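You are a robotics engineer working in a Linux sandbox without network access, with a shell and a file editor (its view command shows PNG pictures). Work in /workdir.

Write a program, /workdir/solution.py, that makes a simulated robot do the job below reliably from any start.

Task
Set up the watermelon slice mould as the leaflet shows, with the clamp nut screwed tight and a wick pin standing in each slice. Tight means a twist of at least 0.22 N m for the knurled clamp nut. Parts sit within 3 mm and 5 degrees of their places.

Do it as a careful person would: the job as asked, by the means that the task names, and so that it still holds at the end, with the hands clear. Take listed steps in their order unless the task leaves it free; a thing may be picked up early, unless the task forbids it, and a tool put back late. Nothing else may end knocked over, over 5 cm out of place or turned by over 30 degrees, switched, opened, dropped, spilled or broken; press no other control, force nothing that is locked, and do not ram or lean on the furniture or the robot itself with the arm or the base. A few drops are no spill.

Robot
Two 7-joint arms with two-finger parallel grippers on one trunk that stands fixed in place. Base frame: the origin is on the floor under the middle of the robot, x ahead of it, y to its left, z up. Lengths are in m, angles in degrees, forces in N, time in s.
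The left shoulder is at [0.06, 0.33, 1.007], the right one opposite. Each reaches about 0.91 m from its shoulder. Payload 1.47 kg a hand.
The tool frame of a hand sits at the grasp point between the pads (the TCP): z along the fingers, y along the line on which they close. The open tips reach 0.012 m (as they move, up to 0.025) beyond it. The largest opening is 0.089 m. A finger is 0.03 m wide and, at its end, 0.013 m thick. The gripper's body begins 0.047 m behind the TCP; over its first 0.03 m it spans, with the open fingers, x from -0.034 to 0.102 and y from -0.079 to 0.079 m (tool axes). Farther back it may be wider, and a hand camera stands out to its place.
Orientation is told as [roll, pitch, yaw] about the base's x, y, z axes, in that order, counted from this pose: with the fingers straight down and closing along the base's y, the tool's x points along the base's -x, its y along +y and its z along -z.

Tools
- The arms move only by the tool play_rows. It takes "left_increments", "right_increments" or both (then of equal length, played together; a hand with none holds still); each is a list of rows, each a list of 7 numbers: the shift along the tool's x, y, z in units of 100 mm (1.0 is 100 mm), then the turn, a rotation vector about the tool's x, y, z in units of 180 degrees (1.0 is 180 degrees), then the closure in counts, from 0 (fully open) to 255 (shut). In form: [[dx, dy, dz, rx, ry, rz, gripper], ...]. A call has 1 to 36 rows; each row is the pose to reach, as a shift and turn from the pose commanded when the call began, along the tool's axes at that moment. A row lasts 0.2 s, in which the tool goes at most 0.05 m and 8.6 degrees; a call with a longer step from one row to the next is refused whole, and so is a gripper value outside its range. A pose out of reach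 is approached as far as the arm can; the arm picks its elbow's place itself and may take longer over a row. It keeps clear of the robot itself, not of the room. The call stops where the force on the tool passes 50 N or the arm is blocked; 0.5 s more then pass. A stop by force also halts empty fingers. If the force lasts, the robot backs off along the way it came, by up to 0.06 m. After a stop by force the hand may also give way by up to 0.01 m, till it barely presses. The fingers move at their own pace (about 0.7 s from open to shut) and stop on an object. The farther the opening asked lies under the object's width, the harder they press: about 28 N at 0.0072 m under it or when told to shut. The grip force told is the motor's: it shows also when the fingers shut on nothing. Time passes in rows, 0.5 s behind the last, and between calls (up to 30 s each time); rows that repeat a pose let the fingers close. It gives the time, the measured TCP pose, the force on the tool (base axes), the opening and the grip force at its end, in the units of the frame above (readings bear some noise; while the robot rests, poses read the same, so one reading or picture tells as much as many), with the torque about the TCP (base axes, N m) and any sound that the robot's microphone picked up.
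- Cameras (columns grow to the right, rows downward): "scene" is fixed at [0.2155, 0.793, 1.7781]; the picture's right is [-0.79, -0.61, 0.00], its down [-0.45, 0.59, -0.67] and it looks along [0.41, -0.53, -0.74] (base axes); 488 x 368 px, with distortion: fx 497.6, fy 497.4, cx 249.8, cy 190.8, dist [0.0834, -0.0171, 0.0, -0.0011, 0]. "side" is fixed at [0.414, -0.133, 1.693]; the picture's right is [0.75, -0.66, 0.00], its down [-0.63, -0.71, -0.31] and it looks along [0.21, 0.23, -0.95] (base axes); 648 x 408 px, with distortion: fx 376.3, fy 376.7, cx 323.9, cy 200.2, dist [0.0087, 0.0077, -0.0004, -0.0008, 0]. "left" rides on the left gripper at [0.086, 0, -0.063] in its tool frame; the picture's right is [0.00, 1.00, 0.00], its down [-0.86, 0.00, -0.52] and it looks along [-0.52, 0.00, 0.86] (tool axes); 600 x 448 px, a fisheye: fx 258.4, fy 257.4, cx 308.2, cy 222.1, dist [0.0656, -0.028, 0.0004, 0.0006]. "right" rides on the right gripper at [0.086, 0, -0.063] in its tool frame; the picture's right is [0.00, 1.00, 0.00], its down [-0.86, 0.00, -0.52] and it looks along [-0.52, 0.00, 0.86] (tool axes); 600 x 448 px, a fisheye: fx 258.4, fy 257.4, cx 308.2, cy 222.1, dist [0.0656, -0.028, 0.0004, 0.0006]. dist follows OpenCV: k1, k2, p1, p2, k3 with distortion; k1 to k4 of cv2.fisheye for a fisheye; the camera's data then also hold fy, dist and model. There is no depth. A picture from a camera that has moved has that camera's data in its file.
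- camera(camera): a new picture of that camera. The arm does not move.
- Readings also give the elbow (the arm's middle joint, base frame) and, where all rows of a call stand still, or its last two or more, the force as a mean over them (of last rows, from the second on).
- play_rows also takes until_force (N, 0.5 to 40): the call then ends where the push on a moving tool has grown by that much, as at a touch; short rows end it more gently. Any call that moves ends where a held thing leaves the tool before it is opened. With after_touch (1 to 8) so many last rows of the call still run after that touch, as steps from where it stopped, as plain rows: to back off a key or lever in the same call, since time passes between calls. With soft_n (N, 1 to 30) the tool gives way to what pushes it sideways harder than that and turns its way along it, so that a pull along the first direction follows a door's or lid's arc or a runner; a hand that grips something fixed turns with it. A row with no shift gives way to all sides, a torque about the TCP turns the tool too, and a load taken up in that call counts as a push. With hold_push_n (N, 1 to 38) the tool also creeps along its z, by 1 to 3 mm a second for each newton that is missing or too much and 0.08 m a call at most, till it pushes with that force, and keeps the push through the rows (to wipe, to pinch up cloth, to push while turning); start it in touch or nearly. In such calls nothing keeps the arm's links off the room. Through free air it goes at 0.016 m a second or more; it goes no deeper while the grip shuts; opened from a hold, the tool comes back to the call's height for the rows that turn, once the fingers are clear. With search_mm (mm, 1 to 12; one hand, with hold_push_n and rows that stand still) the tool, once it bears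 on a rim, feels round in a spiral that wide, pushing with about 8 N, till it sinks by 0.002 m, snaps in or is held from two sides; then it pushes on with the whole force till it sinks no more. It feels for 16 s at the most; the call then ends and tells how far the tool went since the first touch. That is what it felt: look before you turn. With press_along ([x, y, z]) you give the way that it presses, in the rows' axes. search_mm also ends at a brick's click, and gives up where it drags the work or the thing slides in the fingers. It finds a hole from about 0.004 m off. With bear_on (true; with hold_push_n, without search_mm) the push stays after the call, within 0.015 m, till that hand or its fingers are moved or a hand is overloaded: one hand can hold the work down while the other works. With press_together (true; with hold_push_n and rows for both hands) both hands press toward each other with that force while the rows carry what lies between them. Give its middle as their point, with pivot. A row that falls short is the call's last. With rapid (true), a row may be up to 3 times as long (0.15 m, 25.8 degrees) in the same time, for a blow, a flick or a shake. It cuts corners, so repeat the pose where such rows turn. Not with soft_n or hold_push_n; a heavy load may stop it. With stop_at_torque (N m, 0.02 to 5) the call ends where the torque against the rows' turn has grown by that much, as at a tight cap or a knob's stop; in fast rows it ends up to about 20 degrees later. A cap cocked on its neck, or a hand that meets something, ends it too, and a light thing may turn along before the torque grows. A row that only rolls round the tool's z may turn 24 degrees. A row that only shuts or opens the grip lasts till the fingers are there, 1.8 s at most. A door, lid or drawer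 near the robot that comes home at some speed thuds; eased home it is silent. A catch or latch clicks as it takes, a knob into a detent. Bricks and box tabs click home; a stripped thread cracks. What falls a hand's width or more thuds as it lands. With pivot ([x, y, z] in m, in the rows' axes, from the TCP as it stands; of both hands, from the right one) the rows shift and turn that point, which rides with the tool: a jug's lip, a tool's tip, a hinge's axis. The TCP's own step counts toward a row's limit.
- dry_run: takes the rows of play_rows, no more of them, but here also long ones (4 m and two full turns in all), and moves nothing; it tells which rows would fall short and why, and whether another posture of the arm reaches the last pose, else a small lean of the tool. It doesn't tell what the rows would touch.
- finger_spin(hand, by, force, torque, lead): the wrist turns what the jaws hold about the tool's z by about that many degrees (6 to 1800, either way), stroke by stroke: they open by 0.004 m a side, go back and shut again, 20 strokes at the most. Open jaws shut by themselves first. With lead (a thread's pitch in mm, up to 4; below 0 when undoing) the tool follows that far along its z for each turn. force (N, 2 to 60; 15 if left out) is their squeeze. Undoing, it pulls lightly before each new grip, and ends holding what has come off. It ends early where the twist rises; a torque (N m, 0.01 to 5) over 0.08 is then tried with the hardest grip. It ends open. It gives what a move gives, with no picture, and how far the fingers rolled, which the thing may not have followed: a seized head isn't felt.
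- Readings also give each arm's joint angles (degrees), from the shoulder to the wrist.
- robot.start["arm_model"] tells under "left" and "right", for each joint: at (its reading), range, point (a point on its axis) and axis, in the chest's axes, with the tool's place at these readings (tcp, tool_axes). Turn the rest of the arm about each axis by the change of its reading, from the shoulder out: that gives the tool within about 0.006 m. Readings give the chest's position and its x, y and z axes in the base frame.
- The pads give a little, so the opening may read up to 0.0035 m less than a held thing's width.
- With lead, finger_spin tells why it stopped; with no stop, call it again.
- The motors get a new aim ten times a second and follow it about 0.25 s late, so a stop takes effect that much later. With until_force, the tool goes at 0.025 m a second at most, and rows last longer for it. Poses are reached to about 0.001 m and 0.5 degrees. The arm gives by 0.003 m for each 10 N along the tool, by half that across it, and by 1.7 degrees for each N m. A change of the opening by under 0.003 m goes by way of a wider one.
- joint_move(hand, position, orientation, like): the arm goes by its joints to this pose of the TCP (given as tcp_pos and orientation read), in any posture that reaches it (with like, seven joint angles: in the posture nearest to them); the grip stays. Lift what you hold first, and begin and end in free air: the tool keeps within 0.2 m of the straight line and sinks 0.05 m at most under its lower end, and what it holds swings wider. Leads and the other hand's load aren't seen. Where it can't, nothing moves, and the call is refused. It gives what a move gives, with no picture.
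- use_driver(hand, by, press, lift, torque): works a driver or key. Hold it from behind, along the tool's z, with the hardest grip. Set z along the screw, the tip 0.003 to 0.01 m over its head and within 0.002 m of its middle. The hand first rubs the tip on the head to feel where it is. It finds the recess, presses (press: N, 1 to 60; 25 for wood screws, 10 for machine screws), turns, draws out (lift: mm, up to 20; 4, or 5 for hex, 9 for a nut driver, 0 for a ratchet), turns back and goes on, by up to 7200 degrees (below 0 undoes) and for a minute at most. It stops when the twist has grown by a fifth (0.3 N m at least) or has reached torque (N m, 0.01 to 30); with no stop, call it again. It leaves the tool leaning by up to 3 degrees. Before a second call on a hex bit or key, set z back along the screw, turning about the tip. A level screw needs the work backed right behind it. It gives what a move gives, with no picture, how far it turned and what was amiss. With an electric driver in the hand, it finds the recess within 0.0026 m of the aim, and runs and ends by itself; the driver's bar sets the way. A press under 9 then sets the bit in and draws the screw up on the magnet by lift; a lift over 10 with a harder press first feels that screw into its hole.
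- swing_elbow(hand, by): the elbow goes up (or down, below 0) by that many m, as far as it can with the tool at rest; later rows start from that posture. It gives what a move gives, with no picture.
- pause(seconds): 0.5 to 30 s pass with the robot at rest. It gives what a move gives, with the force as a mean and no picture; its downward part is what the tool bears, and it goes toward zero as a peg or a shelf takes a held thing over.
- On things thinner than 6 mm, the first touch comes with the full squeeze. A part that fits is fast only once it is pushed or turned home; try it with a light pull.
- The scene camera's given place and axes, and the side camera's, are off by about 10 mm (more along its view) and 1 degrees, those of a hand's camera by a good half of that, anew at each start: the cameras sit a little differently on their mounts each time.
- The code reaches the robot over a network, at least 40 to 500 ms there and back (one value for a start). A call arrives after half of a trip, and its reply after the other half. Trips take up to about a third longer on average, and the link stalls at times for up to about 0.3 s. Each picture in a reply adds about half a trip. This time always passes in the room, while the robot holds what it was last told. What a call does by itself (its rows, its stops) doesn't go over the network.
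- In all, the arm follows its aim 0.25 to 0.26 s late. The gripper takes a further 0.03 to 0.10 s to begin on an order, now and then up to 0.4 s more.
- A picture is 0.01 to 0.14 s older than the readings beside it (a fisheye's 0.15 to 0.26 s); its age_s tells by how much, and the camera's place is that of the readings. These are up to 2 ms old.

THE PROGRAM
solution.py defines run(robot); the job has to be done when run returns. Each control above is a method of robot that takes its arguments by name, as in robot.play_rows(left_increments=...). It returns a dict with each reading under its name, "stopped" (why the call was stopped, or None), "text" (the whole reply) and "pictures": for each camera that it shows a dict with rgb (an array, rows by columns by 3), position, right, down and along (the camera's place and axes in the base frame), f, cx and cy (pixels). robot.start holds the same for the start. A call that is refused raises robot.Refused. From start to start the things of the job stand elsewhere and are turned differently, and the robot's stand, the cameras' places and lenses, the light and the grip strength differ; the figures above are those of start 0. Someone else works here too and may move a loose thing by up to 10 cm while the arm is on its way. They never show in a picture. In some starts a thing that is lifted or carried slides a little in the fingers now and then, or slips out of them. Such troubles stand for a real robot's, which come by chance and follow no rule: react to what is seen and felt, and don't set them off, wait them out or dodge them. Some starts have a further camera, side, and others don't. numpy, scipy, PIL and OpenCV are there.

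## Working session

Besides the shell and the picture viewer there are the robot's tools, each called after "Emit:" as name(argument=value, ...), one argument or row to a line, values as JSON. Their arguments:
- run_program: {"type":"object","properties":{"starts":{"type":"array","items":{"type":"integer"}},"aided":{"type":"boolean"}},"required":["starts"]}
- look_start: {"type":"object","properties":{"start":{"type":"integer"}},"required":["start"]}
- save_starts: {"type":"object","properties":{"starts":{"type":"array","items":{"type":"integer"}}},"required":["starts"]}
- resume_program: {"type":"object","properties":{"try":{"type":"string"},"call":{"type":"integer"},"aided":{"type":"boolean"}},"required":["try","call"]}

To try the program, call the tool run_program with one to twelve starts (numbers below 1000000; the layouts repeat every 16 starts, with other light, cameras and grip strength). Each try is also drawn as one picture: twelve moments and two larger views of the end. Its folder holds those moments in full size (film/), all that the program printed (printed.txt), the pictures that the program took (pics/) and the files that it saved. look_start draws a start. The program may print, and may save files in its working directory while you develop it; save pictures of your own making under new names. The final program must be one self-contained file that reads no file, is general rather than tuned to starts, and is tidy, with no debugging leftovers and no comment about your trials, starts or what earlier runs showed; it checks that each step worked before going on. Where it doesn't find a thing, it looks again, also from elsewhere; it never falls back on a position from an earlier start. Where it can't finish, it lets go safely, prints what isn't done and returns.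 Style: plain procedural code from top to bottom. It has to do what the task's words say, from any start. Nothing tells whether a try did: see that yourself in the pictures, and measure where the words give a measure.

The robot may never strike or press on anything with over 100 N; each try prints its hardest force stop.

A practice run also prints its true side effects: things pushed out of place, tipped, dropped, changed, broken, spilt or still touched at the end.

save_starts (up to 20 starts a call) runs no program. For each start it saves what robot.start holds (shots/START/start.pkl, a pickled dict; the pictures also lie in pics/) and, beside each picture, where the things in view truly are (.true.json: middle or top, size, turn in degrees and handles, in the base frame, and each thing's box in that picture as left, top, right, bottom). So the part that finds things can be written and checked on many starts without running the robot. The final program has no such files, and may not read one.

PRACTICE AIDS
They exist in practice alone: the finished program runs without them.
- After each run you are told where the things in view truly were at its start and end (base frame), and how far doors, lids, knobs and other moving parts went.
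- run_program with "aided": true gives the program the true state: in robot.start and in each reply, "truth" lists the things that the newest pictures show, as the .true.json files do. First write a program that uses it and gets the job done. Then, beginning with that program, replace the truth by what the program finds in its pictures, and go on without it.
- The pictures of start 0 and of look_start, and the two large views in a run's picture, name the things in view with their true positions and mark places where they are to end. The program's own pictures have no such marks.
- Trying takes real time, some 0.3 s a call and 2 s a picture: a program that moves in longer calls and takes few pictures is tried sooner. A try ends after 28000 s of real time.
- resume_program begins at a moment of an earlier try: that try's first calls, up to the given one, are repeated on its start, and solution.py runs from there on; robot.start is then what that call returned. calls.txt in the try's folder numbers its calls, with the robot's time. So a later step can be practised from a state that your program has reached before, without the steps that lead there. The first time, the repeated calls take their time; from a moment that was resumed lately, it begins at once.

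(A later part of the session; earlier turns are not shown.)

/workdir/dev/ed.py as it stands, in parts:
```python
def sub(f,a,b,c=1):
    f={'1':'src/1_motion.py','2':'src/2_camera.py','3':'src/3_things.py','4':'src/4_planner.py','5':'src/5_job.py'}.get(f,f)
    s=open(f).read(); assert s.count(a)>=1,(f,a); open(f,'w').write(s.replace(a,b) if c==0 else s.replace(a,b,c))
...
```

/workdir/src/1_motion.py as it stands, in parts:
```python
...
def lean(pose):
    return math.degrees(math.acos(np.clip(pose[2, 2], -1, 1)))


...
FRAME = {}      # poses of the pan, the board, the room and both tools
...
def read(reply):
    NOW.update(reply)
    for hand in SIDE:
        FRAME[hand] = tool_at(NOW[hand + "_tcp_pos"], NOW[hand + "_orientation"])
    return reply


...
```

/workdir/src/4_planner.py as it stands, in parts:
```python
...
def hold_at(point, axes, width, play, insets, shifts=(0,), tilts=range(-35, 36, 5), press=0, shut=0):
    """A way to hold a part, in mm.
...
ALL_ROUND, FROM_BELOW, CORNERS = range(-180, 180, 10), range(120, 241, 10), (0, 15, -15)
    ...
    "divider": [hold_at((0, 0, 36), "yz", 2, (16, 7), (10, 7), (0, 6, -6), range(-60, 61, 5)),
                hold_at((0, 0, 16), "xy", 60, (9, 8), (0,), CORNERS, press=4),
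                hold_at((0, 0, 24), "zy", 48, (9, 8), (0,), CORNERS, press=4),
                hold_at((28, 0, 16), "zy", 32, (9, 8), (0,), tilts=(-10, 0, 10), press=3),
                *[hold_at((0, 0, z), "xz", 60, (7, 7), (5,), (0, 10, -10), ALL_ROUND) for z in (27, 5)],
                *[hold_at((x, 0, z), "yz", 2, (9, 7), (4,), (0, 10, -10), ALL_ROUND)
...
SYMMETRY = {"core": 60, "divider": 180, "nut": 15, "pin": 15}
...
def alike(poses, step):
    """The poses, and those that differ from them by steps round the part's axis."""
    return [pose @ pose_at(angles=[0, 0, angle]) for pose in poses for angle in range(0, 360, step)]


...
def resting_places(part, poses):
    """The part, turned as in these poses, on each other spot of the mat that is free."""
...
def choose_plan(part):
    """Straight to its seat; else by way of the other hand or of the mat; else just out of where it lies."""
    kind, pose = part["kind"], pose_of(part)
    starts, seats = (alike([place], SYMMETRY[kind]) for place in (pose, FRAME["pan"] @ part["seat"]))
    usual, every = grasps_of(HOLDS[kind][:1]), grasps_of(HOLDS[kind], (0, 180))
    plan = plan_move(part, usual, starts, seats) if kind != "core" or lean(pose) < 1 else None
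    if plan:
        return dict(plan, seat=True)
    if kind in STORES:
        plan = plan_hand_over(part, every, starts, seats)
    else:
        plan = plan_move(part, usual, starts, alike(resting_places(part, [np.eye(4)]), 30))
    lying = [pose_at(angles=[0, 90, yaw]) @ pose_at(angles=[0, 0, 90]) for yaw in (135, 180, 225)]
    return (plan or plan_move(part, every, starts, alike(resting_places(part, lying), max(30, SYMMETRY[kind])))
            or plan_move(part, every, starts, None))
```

```bash
cd /workdir; cat dev/dbg.py; cat build.py; cat dev/ed.py; cat dev/sum.sh; cat dev/x5.py; cat dev/x4.py
```

```text
# ================================================================ dev only
import pickle, time, traceback
np.set_printoptions(precision=4, suppress=True, linewidth=200)
LOG = []; DEV = {"truth": []}
say = print
def print(*a):
    with open("dbg.txt", "a") as f: say(*a, file=f)
def restore(robot, blob):
    import base64
    ROBOT["link"] = Proxy(robot)
    for into, what in zip((MOUNT, BALANCE, GLARE, FRAME, PARTS, AIM, OPENING, ADRIFT), pickle.loads(base64.b64decode(blob))):
        into.extend(what) if isinstance(into, list) else into.update(what)
    if "left_tcp_pos" in robot.start: read(robot.start)
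    else: call("pause", seconds=0.5)
class Proxy:
    def __init__(s, r): s.r = r; s.Refused = r.Refused; s.start = r.start; LOG.append(("start", dict(r.start)))
    def __getattr__(s, name):
        def f(**kw):
            state = pickle.dumps((MOUNT, BALANCE, GLARE, FRAME, PARTS, AIM, OPENING, ADRIFT))
            r = getattr(s.r, name)(**kw)
            if "truth" in r: DEV["truth"] = r["truth"]
            d = dict(r, state=state, args=kw)
            if name == "camera":
                print("  [pic %d %s]" % (sum(t.startswith("snap") for t, _ in LOG), kw["camera"]))
            LOG.append((("snap " if name == "camera" else "") + name, d))
            t = [l for l in r["text"].split("\n") if not l.startswith(("left_", "right_", "time", "chest", "left joints", "right joints", "stops so far"))]
            if t and name != "camera" and not (len(t) == 1 and "as was asked" in t[0]): print("  ## call", len(LOG) - 1, " | ".join(t)[:300])
            return r
        return f
def dbgwrap(robot): return Proxy(robot)
def dbg(*a): print(*a)
def dbghand(tag, h):
    print("  ", tag, "c%d t%.0f" % (len(LOG) - 1, NOW["time"]), "err", ((FRAME[h] - AIM[h])[:3, 3] * 1000).round(1), "F", NOW[h + "_contact_force"], "Mz", NOW[h + "_moment"][2], "w", NOW[h + "_grip_width"])
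HEIGHTS = {"core": 0.032, "divider": 0.048, "nut": 0.038, "pin": 0.06}
def true_of(kind, c):
    T = [t for t in DEV["truth"] if kind in t["name"].split()]
    return min(T, key=lambda t: length(np.array(t["centre"]) - c)) if T else None
def dbgpart(tag, part, pose=None):
    pose = pose_of(part) if pose is None else pose; c = apply(pose, HEIGHTS[part["kind"]] / 2 * UP); t = true_of(part["kind"], c)
    s = SYMMETRY[part["kind"]]
    if t: print("  ", tag, part["kind"], "true-est", ((np.array(t["centre"]) - c) * 1000).round(1), "dyaw %.1f" % ((t["yaw"] - heading(pose[:, 0]) + s / 2) % s - s / 2), "tilt", t["tilt"], "est %.1f" % lean(pose))
    else: print("  ", tag, part["kind"], c, "lean %.1f" % lean(pose))
def dbgpan():
    T = [t for t in DEV["truth"] if "pan" in t["name"].split()]
    print("   pan", FRAME["pan"][:3, 3], "%.2f" % heading(FRAME["pan"][:, 0]), [(t["centre"], t["yaw"]) for t in T])
def dbgplan(part, p):
    head = "PLAN %s %d c%d t%.0f" % (part["kind"], [q is part for q in PARTS].index(True), len(LOG) - 1, NOW.get("time", 0))
    if p is None: print(head, "NONE", pose_of(part)[:3].round(3).tolist())
    while p:
        h = p["hand"]; g = apply(inverse(p["grasp"]), p["hold"]["frame"][:3, 3])
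        print(head, h, "seat" if "seat" in p else "over" if "then" in p else "mat", "hold", (p["hold"]["frame"][:3, 3] * 1000).round(), *[angles_of(p[k] @ p["grasp"]).round() if p[k] is not None else "-" for k in ("start", "end")], (g[[0, 2]] * 1000).round(), p["start"][:3, 3].round(3), "lean %.0f" % lean(p["start"]), "" if "seat" in p or p["end"] is None else (p["end"][:3, 3].round(3), round(lean(p["end"]))))
        p = p.get("then"); head = "   then"
def dbgtrouble(part):
    ROBOT["link"].camera(camera="scene")
    print("!! TROUBLE c%d t%.0f" % (len(LOG) - 1, NOW["time"]), [((apply(inverse(FRAME["board"]), np.array(t["centre"])) * 1000).round().astype(int).tolist(), t["yaw"], t["tilt"]) for t in DEV["truth"] if part["kind"] in t["name"].split() and (t["tilt"] > 9 or part["kind"] in ("core", "nut"))])
def dbgpins(offs):
    row = ['.'] * 6
    for x in DEV["truth"]:
        if 'pin' in x['name'].split():
            d = apply(inverse(FRAME["pan"]), np.array(x['centre']))
            if np.hypot(*d[:2]) < 0.06: row[int(np.argmin([length(d[:2] - p[:2, 3]) for p in SEATS["pin"]]))] = str(x['tilt'])
    print("OFFS t%.0f" % NOW["time"], *["%.1f" % (1000 * length(o)) if o is not None else "none" for o in offs], "|", *row)
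def dbgend(): print("END t%.0f" % NOW["time"])
run0 = run
def run(robot):
    try:
        if "RESUME" in globals(): restore(robot, RESUME); resumed()
        else: run0(robot)
    except Exception: print("!! CRASH", traceback.format_exc())
    finally: pickle.dump(LOG, open("log.pkl", "wb"))
import glob,sys
s="\n".join(open(f).read() for f in sorted(glob.glob('src/[0-9]_*.py')))
if 'final' in sys.argv: s="".join(l for l in s.splitlines(True) if not l.rstrip().endswith('#dev'))
else:
    s+=open('dev/dbg.py').read()
    for a in sys.argv[1:]: s+=open(a).read()
open('solution.py','w').write(s); compile(s,'solution.py','exec'); print(len(s.splitlines()),'lines')
def sub(f,a,b,c=1):
    f={'1':'src/1_motion.py','2':'src/2_camera.py','3':'src/3_things.py','4':'src/4_planner.py','5':'src/5_job.py'}.get(f,f)
    s=open(f).read(); assert s.count(a)>=1,(f,a); open(f,'w').write(s.replace(a,b) if c==0 else s.replace(a,b,c))
def cut(f,a,b,new):
    f={'1':'src/1_motion.py','2':'src/2_camera.py','3':'src/3_things.py','4':'src/4_planner.py','5':'src/5_job.py'}.get(f,f)
    s=open(f).read(); i=s.index(a); j=s.index(b,i+1) if b else len(s); open(f,'w').write(s[:i]+new+s[j:])
#!/bin/bash
# compact story of a run folder
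grep -E "^(DROP|RESULT|PLAN|Trying|Not|!! [TC]|END|SHOVE)" $1/dbg.txt | grep -v "^PLAN.*seat hold.*lean 0 $" | grep -v "Trying again: dropped" | grep -v "RESULT ok .* 0$" | sed -E 's/; the commanded pose is now the measured one//; s/\(array\(//; s/  +/ /g; s/\[ /[/g' | cut -c1-${2:-150}
def setup(robot):
    robot = dbgwrap(robot)
    ROBOT["link"], FRAME["room"] = robot, np.eye(4)
    read(robot.start); DEV["rng"]=np.random.default_rng(int(abs(NOW["left_elbow"][0]*1e4+NOW["right_elbow"][1]*1e5+robot.start["pictures"]["left"]["rgb"].sum())))
    PARTS[:] = [dict(kind=kind, seat=seat, failed=[], on="board" if kind in STORES else None,
                     pose=STORES[kind][i] if kind in STORES else np.eye(4))
                for kind in SEATS for i, seat in enumerate(SEATS[kind])]
    PARTS[0]["shine"]=0.065
    shots = survey(); find(PARTS[0],shots); find(PARTS[7],shots)
def run0(robot):
    setup(robot); core=PARTS[0]; core["shine"]=1.0
    try: install(core); print("RESULT ok core",core["shine"])
    except Setback as e: print("RESULT FAIL core",e)
    part=PARTS[1]; hand='left'
    usual=grasps_of(HOLDS["divider"][:1])
    lying=[pose_at(angles=[0,90,yaw])@pose_at(angles=[0,0,0]) for yaw in (180,)]
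    plan=plan_move(part,usual,alike([pose_of(part)],180),None,[hand])
    while not take(part,plan): pass
    spots=resting_places(part,[pose_at(angles=[90,0,0])]); spot=min(spots,key=lambda p:length(p[:3,3]-[0.6,0.25,0.74]))
    c=middle_of("divider",spot); goal=pose_at([c[0],c[1]+0.02,FRAME["pan"][2,3]+0.003],[35,0,0])@pose_at(angles=[0,0,0 if abs(heading(plan["start"][:,0]))<90 else 180])
    go(hand,goal@inverse(part["pose"]),height=0.15); mislay(part); move(hand,opening=0.03); move(hand,AIM[hand]@pose_at(-0.05*UP)); find(part)
    trials=[(w,u,s) for w in (60,48) for u in (60,4,2.5,1.6) for s in (0,15)]; DEV["rng"].shuffle(trials)
    for width,under,shift in trials[:8]:
        point,axes=((0,0,16),"xy") if width==60 else ((0,0,24),"zy")
        hold=hold_at(point,axes,width,(9,8),(0,),(shift,-shift),(0,),press=3,shut=max(0,width-under)); new=None
        for k in range(3):
            plan=plan_move(part,grasps_of([hold],(0,180)),alike([pose_of(part)],180),None)
            if plan is None: print("none"); break
            hand=plan["hand"]; pose=plan["start"]; travel(hand,backed_off(pose@plan["grasp"],0.04),hold["coming"])
            try: new=update(part,look(hand),pose)
            except Setback: find(part); new=None; continue
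            if length((new-pose)[:3,3])<0.003: break
        if plan is None or new is None: continue
        if not close_on(part,plan,new): print("EXP",width,under,shift,"missed"); move(hand,opening=hold["coming"]); move(hand,shifted(AIM[hand],0.03*UP)); continue
        t0=NOW["time"]; F=NOW[hand+"_finger_force"]; w=NOW[hand+"_grip_width"]; base=AIM[hand]; res="held"
        try:
            move(hand,shifted(base,0.016*UP),step=0.007)
            for k in range(5): move(hand,*[shifted(base,[x,0,z]) for x,z in ((0,0.03),(0.01,0.016),(0,0.03),(-0.01,0.016))*4],shifted(base,0.016*UP),rest=6)
            w2=NOW[hand+"_grip_width"]; look(hand); dbgpart("end",part)
            move(hand,shifted(base,0.004*UP),step=0.004)
        except Setback as e: res="FELL"; w2=0
        print("EXP",width,under,shift,res,"after %.0f s"%(NOW["time"]-t0),"F",F,"w",w,w2)
        note_pose(part,'room',new); move(hand,opening=hold["coming"]); move(hand,shifted(AIM[hand],0.03*UP))

# ---- deliberate drops
put_in0=put_in; CHANCE=dict(core=0.7,nut=0.7,divider=0.5,pin=0.5); TRIED=set()
def put_in(part,plan):
    rng=DEV["rng"]; hand,kind=plan["hand"],part["kind"]
    if id(part) not in TRIED:
        TRIED.add(id(part))
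        if rng.random()<CHANCE[kind]:
            end=shifted(plan["end"]@inverse(part["pose"]),(ENTRY[kind]+0.022)*UP); h=carrying_height(kind); poses=[AIM[hand]]
            for w in (drawn_in(hand,raised(AIM[hand],h)),drawn_in(hand,raised(end,h)),end): poses+=steps_between(hand,poses[-1],w,0.04)
            n=int(rng.integers(1,len(poses))); rows=[row_to(hand,p) for p in poses[1:n+1]]; OPENING[hand]=plan["hold"]["coming"]+0.006
            rest=(poses[n+1:]+poses[-1:]*2)[:2]; rest=[raised(p,poses[n][2,3]-FRAME["pan"][2,3]) for p in rest]
            call("play_rows",**{hand+"_increments":rows+[row_to(hand,p) for p in rest]}); lose_aim(); call("pause",seconds=1.0)
            print("DROP",kind,n,len(poses)); raise Setback("dropped")
    put_in0(part,plan)
def run0(robot):
    robot = dbgwrap(robot)
    ROBOT["link"], FRAME["room"] = robot, np.eye(4)
    read(robot.start); DEV["rng"]=np.random.default_rng(int(abs(NOW["left_elbow"][0]*1e4+NOW["right_elbow"][1]*1e5)))
    PARTS[:] = [dict(kind=kind, seat=seat, failed=[], on="board" if kind in STORES else None,
                     pose=STORES[kind][i] if kind in STORES else np.eye(4))
                for kind in SEATS for i, seat in enumerate(SEATS[kind])]
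    shots = survey()
    for part in PARTS:
        if part["on"] is None: find(part, shots)
    for part in PARTS:
        try: install(part); print("RESULT ok",part["kind"],len(part["failed"]))
        except Setback as e:
            print("RESULT FAIL",part["kind"],e); dbgtrouble(part)
            if part["kind"]=="core" or any(holds_something(h) for h in SIDE): break
    for h in SIDE: park(h)
```

```bash
cd /workdir; cp -r src src_bak3; python3 - <<'E'
exec(open('dev/ed.py').read())
sub('4','''                hold_at((0, 0, 16), "xy", 60, (9, 8), (0,), CORNERS, press=4),
                hold_at((0, 0, 24), "zy", 48, (9, 8), (0,), CORNERS, press=4),
                hold_at((28, 0, 16), "zy", 32, (9, 8), (0,), tilts=(-10, 0, 10), press=3),
                *[hold_at((0, 0, z), "xz", 60, (7, 7), (5,), (0, 10, -10), ALL_ROUND) for z in (27, 5)],''',
'''                hold_at((0, 0, 16), "xy", 60, (9, 8), (0,), CORNERS, press=4, shut=57.6),
                hold_at((0, 0, 24), "zy", 48, (9, 8), (0,), CORNERS, press=4, shut=45.6),
                hold_at((28, 0, 16), "zy", 32, (9, 8), (0,), tilts=(-10, 0, 10), press=3, shut=29.6),
                *[hold_at((0, 0, z), "xz", 60, (7, 7), (5,), (0, 10, -10), ALL_ROUND, shut=57.6) for z in (27, 5)],''')
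sub('4','''    starts, seats = (alike([place], SYMMETRY[kind]) for place in (pose, FRAME["pan"] @ part["seat"]))
''','''    starts = alike([pose], SYMMETRY[kind] if kind == "divider" or lean(pose) < 1 else 15)
    seats = alike([FRAME["pan"] @ part["seat"]], SYMMETRY[kind])
''')
sub('4','''alike(resting_places(part, lying), max(30, SYMMETRY[kind])))''','''alike(resting_places(part, lying), 180 if kind == "divider" else 30))''')
E
python3 build.py; grep -n "def holds_something" -A3 src/5_job.py
```

```text
1640 lines
134:def holds_something(hand):
135-    return NOW[hand + "_grip_width"] > OPENING[hand] + 0.001
136-
137-
```

Emit:
run_program(
  starts=[500,501,502,503,504,505,506,507,508,509,510,511],
  aided=true,
)

```text
start 500: the program ran to its end; ended at 1199 s after 486 calls; force stops 0; side effects: none; picture: runs/028_start500/film.png
truly, at the start (base frame, m): grooved mould core middle [0.722, 0.264, 0.755], turned -125.0 degrees; mould divider middle [0.655, 0.385, 0.763], turned 0.0 degrees; mould divider middle [0.655, 0.349, 0.763], turned 0.0 degrees; mould divider middle [0.655, 0.313, 0.763], turned 0.0 degrees; mould divider middle [0.655, 0.277, 0.763], turned 0.0 degrees; mould divider middle [0.655, 0.241, 0.763], turned 0.0 degrees; mould divider middle [0.655, 0.205, 0.763], turned 0.0 degrees; wick pin middle [0.584, -0.081, 0.769], turned 0.0 degrees; wick pin middle [0.586, -0.136, 0.769], turned 0.0 degrees; wick pin middle [0.585, -0.189, 0.769], turned 0.0 degrees; wick pin middle [0.645, -0.079, 0.769], turned 0.0 degrees; wick pin middle [0.645, -0.134, 0.769], turned 0.0 degrees; wick pin middle [0.644, -0.19, 0.769], turned 0.0 degrees; knurled clamp nut middle [0.836, 0.206, 0.758], turned -82.0 degrees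; slice mould pan middle [0.635, 0.08, 0.768], turned -90.0 degrees
truly, at the end (base frame, m): grooved mould core middle [0.635, 0.081, 0.77], turned -154.0 degrees; mould divider middle [0.6, 0.105, 0.778], turned -35.0 degrees; mould divider middle [0.596, 0.063, 0.778], turned 25.0 degrees; mould divider middle [0.638, 0.124, 0.778], turned -94.0 degrees; mould divider middle [0.674, 0.1, 0.778], turned 26.0 degrees; mould divider middle [0.67, 0.057, 0.778], turned -34.0 degrees; mould divider middle [0.632, 0.038, 0.778], turned -95.0 degrees; wick pin middle [0.584, -0.081, 0.769], turned 0.0 degrees; wick pin middle [0.586, -0.136, 0.769], turned 0.0 degrees; wick pin middle [0.586, -0.189, 0.769], turned 0.0 degrees; wick pin middle [0.664, 0.107, 0.763], turned 80.0 degrees; wick pin middle [0.645, -0.134, 0.769], turned 0.0 degrees; wick pin middle [0.644, -0.19, 0.769], turned 0.0 degrees; knurled clamp nut middle [0.635, 0.081, 0.805], turned -109.0 degrees

start 501: the program ran to its end; ended at 652 s after 349 calls; force stops 0; side effects: none; picture: runs/028_start501/film.png
truly, at the start (base frame, m): grooved mould core middle [0.798, 0.27, 0.755], turned 30.0 degrees; mould divider middle [0.655, 0.335, 0.763], turned 0.0 degrees; mould divider middle [0.655, 0.299, 0.763], turned 0.0 degrees; mould divider middle [0.655, 0.263, 0.763], turned 0.0 degrees; mould divider middle [0.655, 0.227, 0.763], turned 0.0 degrees; mould divider middle [0.655, 0.191, 0.763], turned 0.0 degrees; mould divider middle [0.655, 0.155, 0.763], turned 0.0 degrees; wick pin middle [0.584, -0.131, 0.769], turned 0.0 degrees; wick pin middle [0.586, -0.186, 0.769], turned 0.0 degrees; wick pin middle [0.585, -0.239, 0.769], turned 0.0 degrees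; wick pin middle [0.645, -0.129, 0.769], turned 0.0 degrees; wick pin middle [0.645, -0.184, 0.769], turned 0.0 degrees; wick pin middle [0.644, -0.24, 0.769], turned 0.0 degrees; knurled clamp nut middle [0.561, 0.151, 0.758], turned 170.0 degrees; slice mould pan middle [0.635, 0.03, 0.768], turned -90.0 degrees; mould board middle [0.685, 0.03, 0.743], turned -90.0 degrees
truly, at the end (base frame, m): grooved mould core middle [0.637, 0.03, 0.77], turned 29.0 degrees; mould divider middle [0.6, 0.052, 0.778], turned -31.0 degrees; mould divider middle [0.599, 0.01, 0.778], turned 29.0 degrees; mould divider middle [0.637, 0.073, 0.778], turned -91.0 degrees; mould divider middle [0.673, 0.051, 0.778], turned 30.0 degrees; mould divider middle [0.673, 0.008, 0.778], turned -31.0 degrees; mould divider middle [0.636, -0.013, 0.778], turned -91.0 degrees; wick pin middle [0.612, 0.072, 0.774], turned 14.0 degrees; wick pin middle [0.586, 0.03, 0.774], turned 15.0 degrees; wick pin middle [0.61, -0.012, 0.774], turned 14.0 degrees; wick pin middle [0.66, 0.07, 0.774], turned 17.0 degrees; wick pin middle [0.683, 0.029, 0.774], turned 14.0 degrees; wick pin middle [0.66, -0.013, 0.774], turned -46.0 degrees; knurled clamp nut middle [0.636, 0.03, 0.805], turned 172.0 degrees

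start 502: the program ran to its end; ended at 714 s after 315 calls; force stops 0; side effects: none; picture: runs/028_start502/film.png
truly, at the start (base frame, m): grooved mould core middle [0.799, 0.214, 0.755], turned 121.0 degrees; mould divider middle [0.655, 0.335, 0.763], turned 0.0 degrees; mould divider middle [0.655, 0.299, 0.763], turned 0.0 degrees; mould divider middle [0.655, 0.263, 0.763], turned 0.0 degrees; mould divider middle [0.655, 0.227, 0.763], turned 0.0 degrees; mould divider middle [0.655, 0.191, 0.763], turned 0.0 degrees; mould divider middle [0.655, 0.155, 0.763], turned 0.0 degrees; wick pin middle [0.584, -0.131, 0.769], turned 0.0 degrees; wick pin middle [0.586, -0.186, 0.769], turned 0.0 degrees; wick pin middle [0.585, -0.239, 0.769], turned 0.0 degrees; wick pin middle [0.645, -0.129, 0.769], turned 0.0 degrees; wick pin middle [0.645, -0.184, 0.769], turned 0.0 degrees; wick pin middle [0.644, -0.24, 0.769], turned 0.0 degrees; knurled clamp nut middle [0.733, 0.254, 0.758], turned -106.0 degrees; door middle [-0.05, -0.622, 0.999], turned to 0.0 degrees (shut 0.0, open 100.0)
truly, at the end (base frame, m): grooved mould core middle [0.635, 0.03, 0.77], turned 90.0 degrees; mould divider middle [0.598, 0.052, 0.778], turned -30.0 degrees; mould divider middle [0.598, 0.009, 0.778], turned 30.0 degrees; mould divider middle [0.635, 0.073, 0.778], turned -89.0 degrees; mould divider middle [0.672, 0.051, 0.778], turned 31.0 degrees; mould divider middle [0.672, 0.008, 0.778], turned -29.0 degrees; mould divider middle [0.635, -0.013, 0.778], turned -90.0 degrees; wick pin middle [0.584, -0.131, 0.769], turned 0.0 degrees; wick pin middle [0.586, -0.186, 0.769], turned 0.0 degrees; wick pin middle [0.585, -0.239, 0.769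], turned 0.0 degrees; wick pin middle [0.644, -0.129, 0.769], turned 0.0 degrees; wick pin middle [0.645, -0.184, 0.769], turned 0.0 degrees; wick pin middle [0.644, -0.24, 0.769], turned 0.0 degrees; knurled clamp nut middle [0.615, 0.067, 0.793], turned 55.0 degrees
truly, parts that move: door turns from 0 (shut) to 100 (open) degrees: 0 at the start, 0 to 0 on the way, 0 at the end

start 503: the program ran to its end; ended at 652 s after 359 calls; force stops 0; side effects: none; picture: runs/028_start503/film.png
truly, at the start (base frame, m): grooved mould core middle [0.582, 0.354, 0.755], turned -149.0 degrees; mould divider middle [0.655, 0.385, 0.763], turned 0.0 degrees; mould divider middle [0.655, 0.349, 0.763], turned 0.0 degrees; mould divider middle [0.655, 0.313, 0.763], turned 0.0 degrees; mould divider middle [0.655, 0.277, 0.763], turned 0.0 degrees; mould divider middle [0.655, 0.241, 0.763], turned 0.0 degrees; mould divider middle [0.655, 0.205, 0.763], turned 0.0 degrees; wick pin middle [0.584, -0.081, 0.769], turned 0.0 degrees; wick pin middle [0.586, -0.136, 0.769], turned 0.0 degrees; wick pin middle [0.585, -0.189, 0.769], turned 0.0 degrees; wick pin middle [0.645, -0.079, 0.769], turned 0.0 degrees; wick pin middle [0.645, -0.134, 0.769], turned 0.0 degrees; wick pin middle [0.644, -0.19, 0.769], turned 0.0 degrees; knurled clamp nut middle [0.731, -0.192, 0.758], turned -143.0 degrees; slice mould pan middle [0.635, 0.08, 0.768], turned -90.0 degrees; mould board middle [0.685, 0.08, 0.743], turned -90.0 degrees
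truly, at the end (base frame, m): grooved mould core middle [0.635, 0.08, 0.77], turned -151.0 degrees; mould divider middle [0.599, 0.102, 0.778], turned -30.0 degrees; mould divider middle [0.598, 0.059, 0.778], turned 30.0 degrees; mould divider middle [0.635, 0.123, 0.778], turned -90.0 degrees; mould divider middle [0.672, 0.101, 0.778], turned 30.0 degrees; mould divider middle [0.672, 0.059, 0.778], turned -31.0 degrees; mould divider middle [0.635, 0.037, 0.778], turned -90.0 degrees; wick pin middle [0.611, 0.121, 0.774], turned 14.0 degrees; wick pin middle [0.587, 0.079, 0.774], turned 14.0 degrees; wick pin middle [0.609, 0.038, 0.774], turned 15.0 degrees; wick pin middle [0.658, 0.121, 0.774], turned 59.0 degrees; wick pin middle [0.683, 0.08, 0.774], turned 14.0 degrees; wick pin middle [0.659, 0.038, 0.774], turned 75.0 degrees; knurled clamp nut middle [0.635, 0.08, 0.805], turned -110.0 degrees

start 504: the program ran to its end; ended at 797 s after 375 calls; force stops 0; side effects: none; picture: runs/028_start504/film.png
truly, at the start (base frame, m): grooved mould core middle [0.721, 0.256, 0.755], turned -24.0 degrees; mould divider middle [0.655, 0.385, 0.763], turned 0.0 degrees; mould divider middle [0.655, 0.349, 0.763], turned 0.0 degrees; mould divider middle [0.655, 0.313, 0.763], turned 0.0 degrees; mould divider middle [0.655, 0.277, 0.763], turned 0.0 degrees; mould divider middle [0.655, 0.241, 0.763], turned 0.0 degrees; mould divider middle [0.655, 0.205, 0.763], turned 0.0 degrees; wick pin middle [0.584, -0.081, 0.769], turned 0.0 degrees; wick pin middle [0.586, -0.136, 0.769], turned 0.0 degrees; wick pin middle [0.585, -0.189, 0.769], turned 0.0 degrees; wick pin middle [0.645, -0.079, 0.769], turned 0.0 degrees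; wick pin middle [0.645, -0.134, 0.769], turned 0.0 degrees; wick pin middle [0.644, -0.19, 0.769], turned 0.0 degrees; knurled clamp nut middle [0.777, -0.167, 0.758], turned -147.0 degrees; slice mould pan middle [0.635, 0.08, 0.768], turned -90.0 degrees; mould board middle [0.685, 0.08, 0.743], turned -90.0 degrees
truly, at the end (base frame, m): grooved mould core middle [0.631, 0.078, 0.77], turned -30.0 degrees; mould divider middle [0.595, 0.099, 0.778], turned -30.0 degrees; mould divider middle [0.593, 0.057, 0.778], turned 30.0 degrees; mould divider middle [0.63, 0.12, 0.778], turned -90.0 degrees; mould divider middle [0.668, 0.1, 0.778], turned 30.0 degrees; mould divider middle [0.668, 0.057, 0.778], turned -30.0 degrees; mould divider middle [0.631, 0.035, 0.778], turned -90.0 degrees; wick pin middle [0.606, 0.121, 0.774], turned 15.0 degrees; wick pin middle [0.581, 0.079, 0.774], turned 14.0 degrees; wick pin middle [0.606, 0.036, 0.774], turned 15.0 degrees; wick pin middle [0.654, 0.12, 0.774], turned 89.0 degrees; wick pin middle [0.677, 0.079, 0.774], turned 15.0 degrees; wick pin middle [0.655, 0.038, 0.774], turned 75.0 degrees; knurled clamp nut middle [0.631, 0.078, 0.805], turned -138.0 degrees

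start 505: the program ran to its end; ended at 657 s after 339 calls; force stops 0; side effects: none; picture: runs/028_start505/film.png
truly, at the start (base frame, m): grooved mould core middle [0.556, 0.34, 0.755], turned 129.0 degrees; mould divider middle [0.655, 0.385, 0.763], turned 0.0 degrees; mould divider middle [0.655, 0.349, 0.763], turned 0.0 degrees; mould divider middle [0.655, 0.313, 0.763], turned 0.0 degrees; mould divider middle [0.655, 0.277, 0.763], turned 0.0 degrees; mould divider middle [0.655, 0.241, 0.763], turned 0.0 degrees; mould divider middle [0.655, 0.205, 0.763], turned 0.0 degrees; wick pin middle [0.584, -0.081, 0.769], turned 0.0 degrees; wick pin middle [0.586, -0.136, 0.769], turned 0.0 degrees; wick pin middle [0.585, -0.189, 0.769], turned 0.0 degrees; wick pin middle [0.645, -0.079, 0.769], turned 0.0 degrees; wick pin middle [0.645, -0.134, 0.769], turned 0.0 degrees; wick pin middle [0.644, -0.19, 0.769], turned 0.0 degrees; knurled clamp nut middle [0.7, -0.223, 0.758], turned 179.0 degrees; slice mould pan middle [0.635, 0.08, 0.768], turned -90.0 degrees; mould board middle [0.685, 0.08, 0.743], turned -90.0 degrees
truly, at the end (base frame, m): grooved mould core middle [0.635, 0.079, 0.77], turned 93.0 degrees; mould divider middle [0.597, 0.099, 0.778], turned -27.0 degrees; mould divider middle [0.598, 0.056, 0.778], turned 32.0 degrees; mould divider middle [0.632, 0.122, 0.778], turned -87.0 degrees; mould divider middle [0.67, 0.102, 0.778], turned 33.0 degrees; mould divider middle [0.672, 0.059, 0.778], turned -27.0 degrees; mould divider middle [0.637, 0.037, 0.778], turned -88.0 degrees; wick pin middle [0.607, 0.12, 0.774], turned 17.0 degrees; wick pin middle [0.585, 0.077, 0.774], turned 17.0 degrees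; wick pin middle [0.612, 0.036, 0.774], turned 18.0 degrees; wick pin middle [0.655, 0.122, 0.774], turned 63.0 degrees; wick pin middle [0.681, 0.081, 0.774], turned 18.0 degrees; wick pin middle [0.661, 0.038, 0.774], turned 78.0 degrees; knurled clamp nut middle [0.634, 0.079, 0.805], turned -157.0 degrees

start 506: the program ran to its end; ended at 744 s after 373 calls; force stops 0; side effects: none; picture: runs/028_start506/film.png
truly, at the start (base frame, m): grooved mould core middle [0.753, -0.024, 0.755], turned 86.0 degrees; mould divider middle [0.655, 0.235, 0.763], turned 0.0 degrees; mould divider middle [0.655, 0.199, 0.763], turned 0.0 degrees; mould divider middle [0.655, 0.163, 0.763], turned 0.0 degrees; mould divider middle [0.655, 0.127, 0.763], turned 0.0 degrees; mould divider middle [0.655, 0.091, 0.763], turned 0.0 degrees; mould divider middle [0.655, 0.055, 0.763], turned 0.0 degrees; wick pin middle [0.584, -0.231, 0.769], turned 0.0 degrees; wick pin middle [0.586, -0.286, 0.769], turned 0.0 degrees; wick pin middle [0.585, -0.339, 0.769], turned 0.0 degrees; wick pin middle [0.645, -0.229, 0.769], turned 0.0 degrees; wick pin middle [0.645, -0.284, 0.769], turned 0.0 degrees; wick pin middle [0.644, -0.34, 0.769], turned 0.0 degrees; knurled clamp nut middle [0.54, -0.319, 0.758], turned 151.0 degrees; slice mould pan middle [0.635, -0.07, 0.768], turned -90.0 degrees
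truly, at the end (base frame, m): grooved mould core middle [0.635, -0.068, 0.77], turned 89.0 degrees; mould divider middle [0.598, -0.045, 0.778], turned -32.0 degrees; mould divider middle [0.598, -0.088, 0.778], turned 27.0 degrees; mould divider middle [0.636, -0.026, 0.778], turned -92.0 degrees; mould divider middle [0.672, -0.048, 0.778], turned 28.0 degrees; mould divider middle [0.671, -0.09, 0.778], turned -32.0 degrees; mould divider middle [0.634, -0.11, 0.778], turned 88.0 degrees; wick pin middle [0.611, -0.026, 0.774], turned -47.0 degrees; wick pin middle [0.588, -0.066, 0.774], turned 28.0 degrees; wick pin middle [0.611, -0.108, 0.774], turned 28.0 degrees; wick pin middle [0.659, -0.028, 0.774], turned 13.0 degrees; wick pin middle [0.682, -0.069, 0.774], turned 29.0 degrees; wick pin middle [0.657, -0.109, 0.774], turned -32.0 degrees; knurled clamp nut middle [0.635, -0.068, 0.805], turned -169.0 degrees

start 507: the program ran to its end; ended at 1401 s after 624 calls; force stops 0; side effects: none; picture: runs/028_start507/film.png
truly, at the start (base frame, m): grooved mould core middle [0.677, 0.305, 0.755], turned -18.0 degrees; mould divider middle [0.755, 0.385, 0.763], turned 0.0 degrees; mould divider middle [0.755, 0.349, 0.763], turned 0.0 degrees; mould divider middle [0.755, 0.313, 0.763], turned 0.0 degrees; mould divider middle [0.755, 0.277, 0.763], turned 0.0 degrees; mould divider middle [0.755, 0.241, 0.763], turned 0.0 degrees; mould divider middle [0.755, 0.205, 0.763], turned 0.0 degrees; wick pin middle [0.684, -0.081, 0.769], turned 0.0 degrees; wick pin middle [0.686, -0.136, 0.769], turned 0.0 degrees; wick pin middle [0.685, -0.189, 0.769], turned 0.0 degrees; wick pin middle [0.745, -0.079, 0.769], turned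 0.0 degrees; wick pin middle [0.745, -0.134, 0.769], turned 0.0 degrees; wick pin middle [0.744, -0.19, 0.769], turned 0.0 degrees; knurled clamp nut middle [0.859, 0.178, 0.758], turned 153.0 degrees; slice mould pan middle [0.735, 0.08, 0.768], turned -90.0 degrees
truly, at the end (base frame, m): grooved mould core middle [0.736, 0.08, 0.77], turned -34.0 degrees; mould divider middle [0.7, 0.104, 0.778], turned -35.0 degrees; mould divider middle [0.698, 0.061, 0.778], turned 25.0 degrees; mould divider middle [0.739, 0.123, 0.778], turned -94.0 degrees; mould divider middle [0.775, 0.098, 0.778], turned 26.0 degrees; mould divider middle [0.771, 0.056, 0.778], turned -34.0 degrees; mould divider middle [0.733, 0.037, 0.778], turned -94.0 degrees; wick pin middle [0.684, -0.081, 0.769], turned 0.0 degrees; wick pin middle [0.686, -0.136, 0.769], turned 0.0 degrees; wick pin middle [0.686, -0.189, 0.769], turned 0.0 degrees; wick pin middle [0.766, 0.108, 0.766], turned 70.0 degrees; wick pin middle [0.745, -0.134, 0.769], turned 0.0 degrees; wick pin middle [0.744, -0.19, 0.769], turned 0.0 degrees; knurled clamp nut middle [0.736, 0.08, 0.805], turned 144.0 degrees

start 508: the program ran to its end; ended at 680 s after 356 calls; force stops 0; side effects: none; picture: runs/028_start508/film.png
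truly, at the start (base frame, m): grooved mould core middle [0.778, -0.062, 0.755], turned -126.0 degrees; mould divider middle [0.655, 0.385, 0.763], turned 0.0 degrees; mould divider middle [0.655, 0.349, 0.763], turned 0.0 degrees; mould divider middle [0.655, 0.313, 0.763], turned 0.0 degrees; mould divider middle [0.655, 0.277, 0.763], turned 0.0 degrees; mould divider middle [0.655, 0.241, 0.763], turned 0.0 degrees; mould divider middle [0.655, 0.205, 0.763], turned 0.0 degrees; wick pin middle [0.584, -0.081, 0.769], turned 0.0 degrees; wick pin middle [0.586, -0.136, 0.769], turned 0.0 degrees; wick pin middle [0.585, -0.189, 0.769], turned 0.0 degrees; wick pin middle [0.645, -0.079, 0.769], turned 0.0 degrees; wick pin middle [0.645, -0.134, 0.769], turned 0.0 degrees; wick pin middle [0.644, -0.19, 0.769], turned 0.0 degrees; knurled clamp nut middle [0.535, -0.186, 0.758], turned 25.0 degrees; slice mould pan middle [0.635, 0.08, 0.768], turned -90.0 degrees; mould board middle [0.685, 0.08, 0.743], turned -90.0 degrees
truly, at the end (base frame, m): grooved mould core middle [0.635, 0.08, 0.77], turned -151.0 degrees; mould divider middle [0.598, 0.101, 0.778], turned -29.0 degrees; mould divider middle [0.598, 0.059, 0.778], turned 30.0 degrees; mould divider middle [0.634, 0.123, 0.778], turned -89.0 degrees; mould divider middle [0.671, 0.101, 0.778], turned 31.0 degrees; mould divider middle [0.672, 0.058, 0.778], turned -29.0 degrees; mould divider middle [0.635, 0.037, 0.778], turned -90.0 degrees; wick pin middle [0.609, 0.122, 0.774], turned 15.0 degrees; wick pin middle [0.586, 0.078, 0.774], turned 15.0 degrees; wick pin middle [0.61, 0.037, 0.774], turned 15.0 degrees; wick pin middle [0.658, 0.121, 0.774], turned 60.0 degrees; wick pin middle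 [0.681, 0.08, 0.774], turned 15.0 degrees; wick pin middle [0.658, 0.037, 0.774], turned 77.0 degrees; knurled clamp nut middle [0.634, 0.08, 0.805], turned 26.0 degrees

start 509: the program ran to its end; ended at 939 s after 434 calls; force stops 1, the hardest at 50 N; side effects: none; picture: runs/028_start509/film.png
truly, at the start (base frame, m): grooved mould core middle [0.578, 0.256, 0.755], turned 106.0 degrees; mould divider middle [0.655, 0.435, 0.763], turned 0.0 degrees; mould divider middle [0.655, 0.399, 0.763], turned 0.0 degrees; mould divider middle [0.655, 0.363, 0.763], turned 0.0 degrees; mould divider middle [0.655, 0.327, 0.763], turned 0.0 degrees; mould divider middle [0.655, 0.291, 0.763], turned 0.0 degrees; mould divider middle [0.655, 0.255, 0.763], turned 0.0 degrees; wick pin middle [0.584, -0.031, 0.769], turned 0.0 degrees; wick pin middle [0.586, -0.086, 0.769], turned 0.0 degrees; wick pin middle [0.585, -0.139, 0.769], turned 0.0 degrees; wick pin middle [0.645, -0.029, 0.769], turned 0.0 degrees; wick pin middle [0.645, -0.084, 0.769], turned 0.0 degrees; wick pin middle [0.644, -0.14, 0.769], turned 0.0 degrees; knurled clamp nut middle [0.784, -0.084, 0.758], turned -10.0 degrees; slice mould pan middle [0.635, 0.13, 0.768], turned -90.0 degrees
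truly, at the end (base frame, m): grooved mould core middle [0.636, 0.131, 0.77], turned 85.0 degrees; mould divider middle [0.601, 0.156, 0.778], turned -34.0 degrees; mould divider middle [0.598, 0.113, 0.778], turned 26.0 degrees; mould divider middle [0.64, 0.174, 0.778], turned -94.0 degrees; mould divider middle [0.675, 0.15, 0.778], turned 26.0 degrees; mould divider middle [0.671, 0.107, 0.778], turned -35.0 degrees; mould divider middle [0.633, 0.088, 0.778], turned -94.0 degrees; wick pin middle [0.61, 0.164, 0.766], turned 34.0 degrees; wick pin middle [0.586, -0.086, 0.769], turned 0.0 degrees; wick pin middle [0.586, -0.139, 0.769], turned 0.0 degrees; wick pin middle [0.661, 0.17, 0.774], turned 59.0 degrees; wick pin middle [0.645, -0.084, 0.769], turned 0.0 degrees; wick pin middle [0.644, -0.14, 0.769], turned 0.0 degrees; knurled clamp nut middle [0.636, 0.131, 0.805], turned 21.0 degrees

start 510: the program ran to its end; ended at 831 s after 363 calls; force stops 0; side effects: none; picture: runs/028_start510/film.png
truly, at the start (base frame, m): grooved mould core middle [0.725, 0.426, 0.755], turned 88.0 degrees; mould divider middle [0.655, 0.435, 0.763], turned 0.0 degrees; mould divider middle [0.655, 0.399, 0.763], turned 0.0 degrees; mould divider middle [0.655, 0.363, 0.763], turned 0.0 degrees; mould divider middle [0.655, 0.327, 0.763], turned 0.0 degrees; mould divider middle [0.655, 0.291, 0.763], turned 0.0 degrees; mould divider middle [0.655, 0.255, 0.763], turned 0.0 degrees; wick pin middle [0.584, -0.031, 0.769], turned 0.0 degrees; wick pin middle [0.586, -0.086, 0.769], turned 0.0 degrees; wick pin middle [0.585, -0.139, 0.769], turned 0.0 degrees; wick pin middle [0.645, -0.029, 0.769], turned 0.0 degrees; wick pin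 middle [0.645, -0.084, 0.769], turned 0.0 degrees; wick pin middle [0.644, -0.14, 0.769], turned 0.0 degrees; knurled clamp nut middle [0.695, -0.138, 0.758], turned 170.0 degrees; slice mould pan middle [0.635, 0.13, 0.768], turned -90.0 degrees; mould board middle [0.685, 0.13, 0.743], turned -90.0 degrees
truly, at the end (base frame, m): grooved mould core middle [0.636, 0.13, 0.77], turned 29.0 degrees; mould divider middle [0.599, 0.152, 0.778], turned -30.0 degrees; mould divider middle [0.599, 0.11, 0.778], turned 30.0 degrees; mould divider middle [0.635, 0.174, 0.778], turned -89.0 degrees; mould divider middle [0.672, 0.152, 0.778], turned 31.0 degrees; mould divider middle [0.672, 0.11, 0.778], turned -30.0 degrees; mould divider middle [0.635, 0.088, 0.778], turned -90.0 degrees; wick pin middle [0.61, 0.173, 0.774], turned 0.0 degrees; wick pin middle [0.586, 0.129, 0.774], turned 0.0 degrees; wick pin middle [0.61, 0.088, 0.774], turned 15.0 degrees; wick pin middle [0.658, 0.172, 0.774], turned 58.0 degrees; wick pin middle [0.684, 0.129, 0.774], turned 0.0 degrees; wick pin middle [0.658, 0.09, 0.774], turned 14.0 degrees; knurled clamp nut middle [0.635, 0.131, 0.805], turned -139.0 degrees

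start 511: the program ran to its end; ended at 720 s after 364 calls; force stops 0; side effects: none; picture: runs/028_start511/film.png
truly, at the start (base frame, m): grooved mould core middle [0.807, -0.064, 0.755], turned -60.0 degrees; mould divider middle [0.705, 0.435, 0.763], turned 0.0 degrees; mould divider middle [0.705, 0.399, 0.763], turned 0.0 degrees; mould divider middle [0.705, 0.363, 0.763], turned 0.0 degrees; mould divider middle [0.705, 0.327, 0.763], turned 0.0 degrees; mould divider middle [0.705, 0.291, 0.763], turned 0.0 degrees; mould divider middle [0.705, 0.255, 0.763], turned 0.0 degrees; wick pin middle [0.634, -0.031, 0.769], turned 0.0 degrees; wick pin middle [0.636, -0.086, 0.769], turned 0.0 degrees; wick pin middle [0.635, -0.139, 0.769], turned 0.0 degrees; wick pin middle [0.695, -0.029, 0.769], turned 0.0 degrees; wick pin middle [0.695, -0.084, 0.769], turned 0.0 degrees; wick pin middle [0.694, -0.14, 0.769], turned 0.0 degrees; knurled clamp nut middle [0.686, -0.192, 0.758], turned -117.0 degrees; slice mould pan middle [0.685, 0.13, 0.768], turned -90.0 degrees
truly, at the end (base frame, m): grooved mould core middle [0.685, 0.13, 0.77], turned -30.0 degrees; mould divider middle [0.649, 0.151, 0.778], turned -31.0 degrees; mould divider middle [0.647, 0.109, 0.778], turned 28.0 degrees; mould divider middle [0.686, 0.172, 0.778], turned -91.0 degrees; mould divider middle [0.723, 0.151, 0.778], turned 29.0 degrees; mould divider middle [0.721, 0.108, 0.778], turned -31.0 degrees; mould divider middle [0.684, 0.088, 0.778], turned -91.0 degrees; wick pin middle [0.66, 0.173, 0.774], turned -1.0 degrees; wick pin middle [0.636, 0.132, 0.774], turned -1.0 degrees; wick pin middle [0.659, 0.089, 0.774], turned 14.0 degrees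; wick pin middle [0.709, 0.171, 0.774], turned -60.0 degrees; wick pin middle [0.731, 0.13, 0.774], turned -1.0 degrees; wick pin middle [0.706, 0.089, 0.774], turned -1.0 degrees; knurled clamp nut middle [0.685, 0.13, 0.805], turned -135.0 degrees
```

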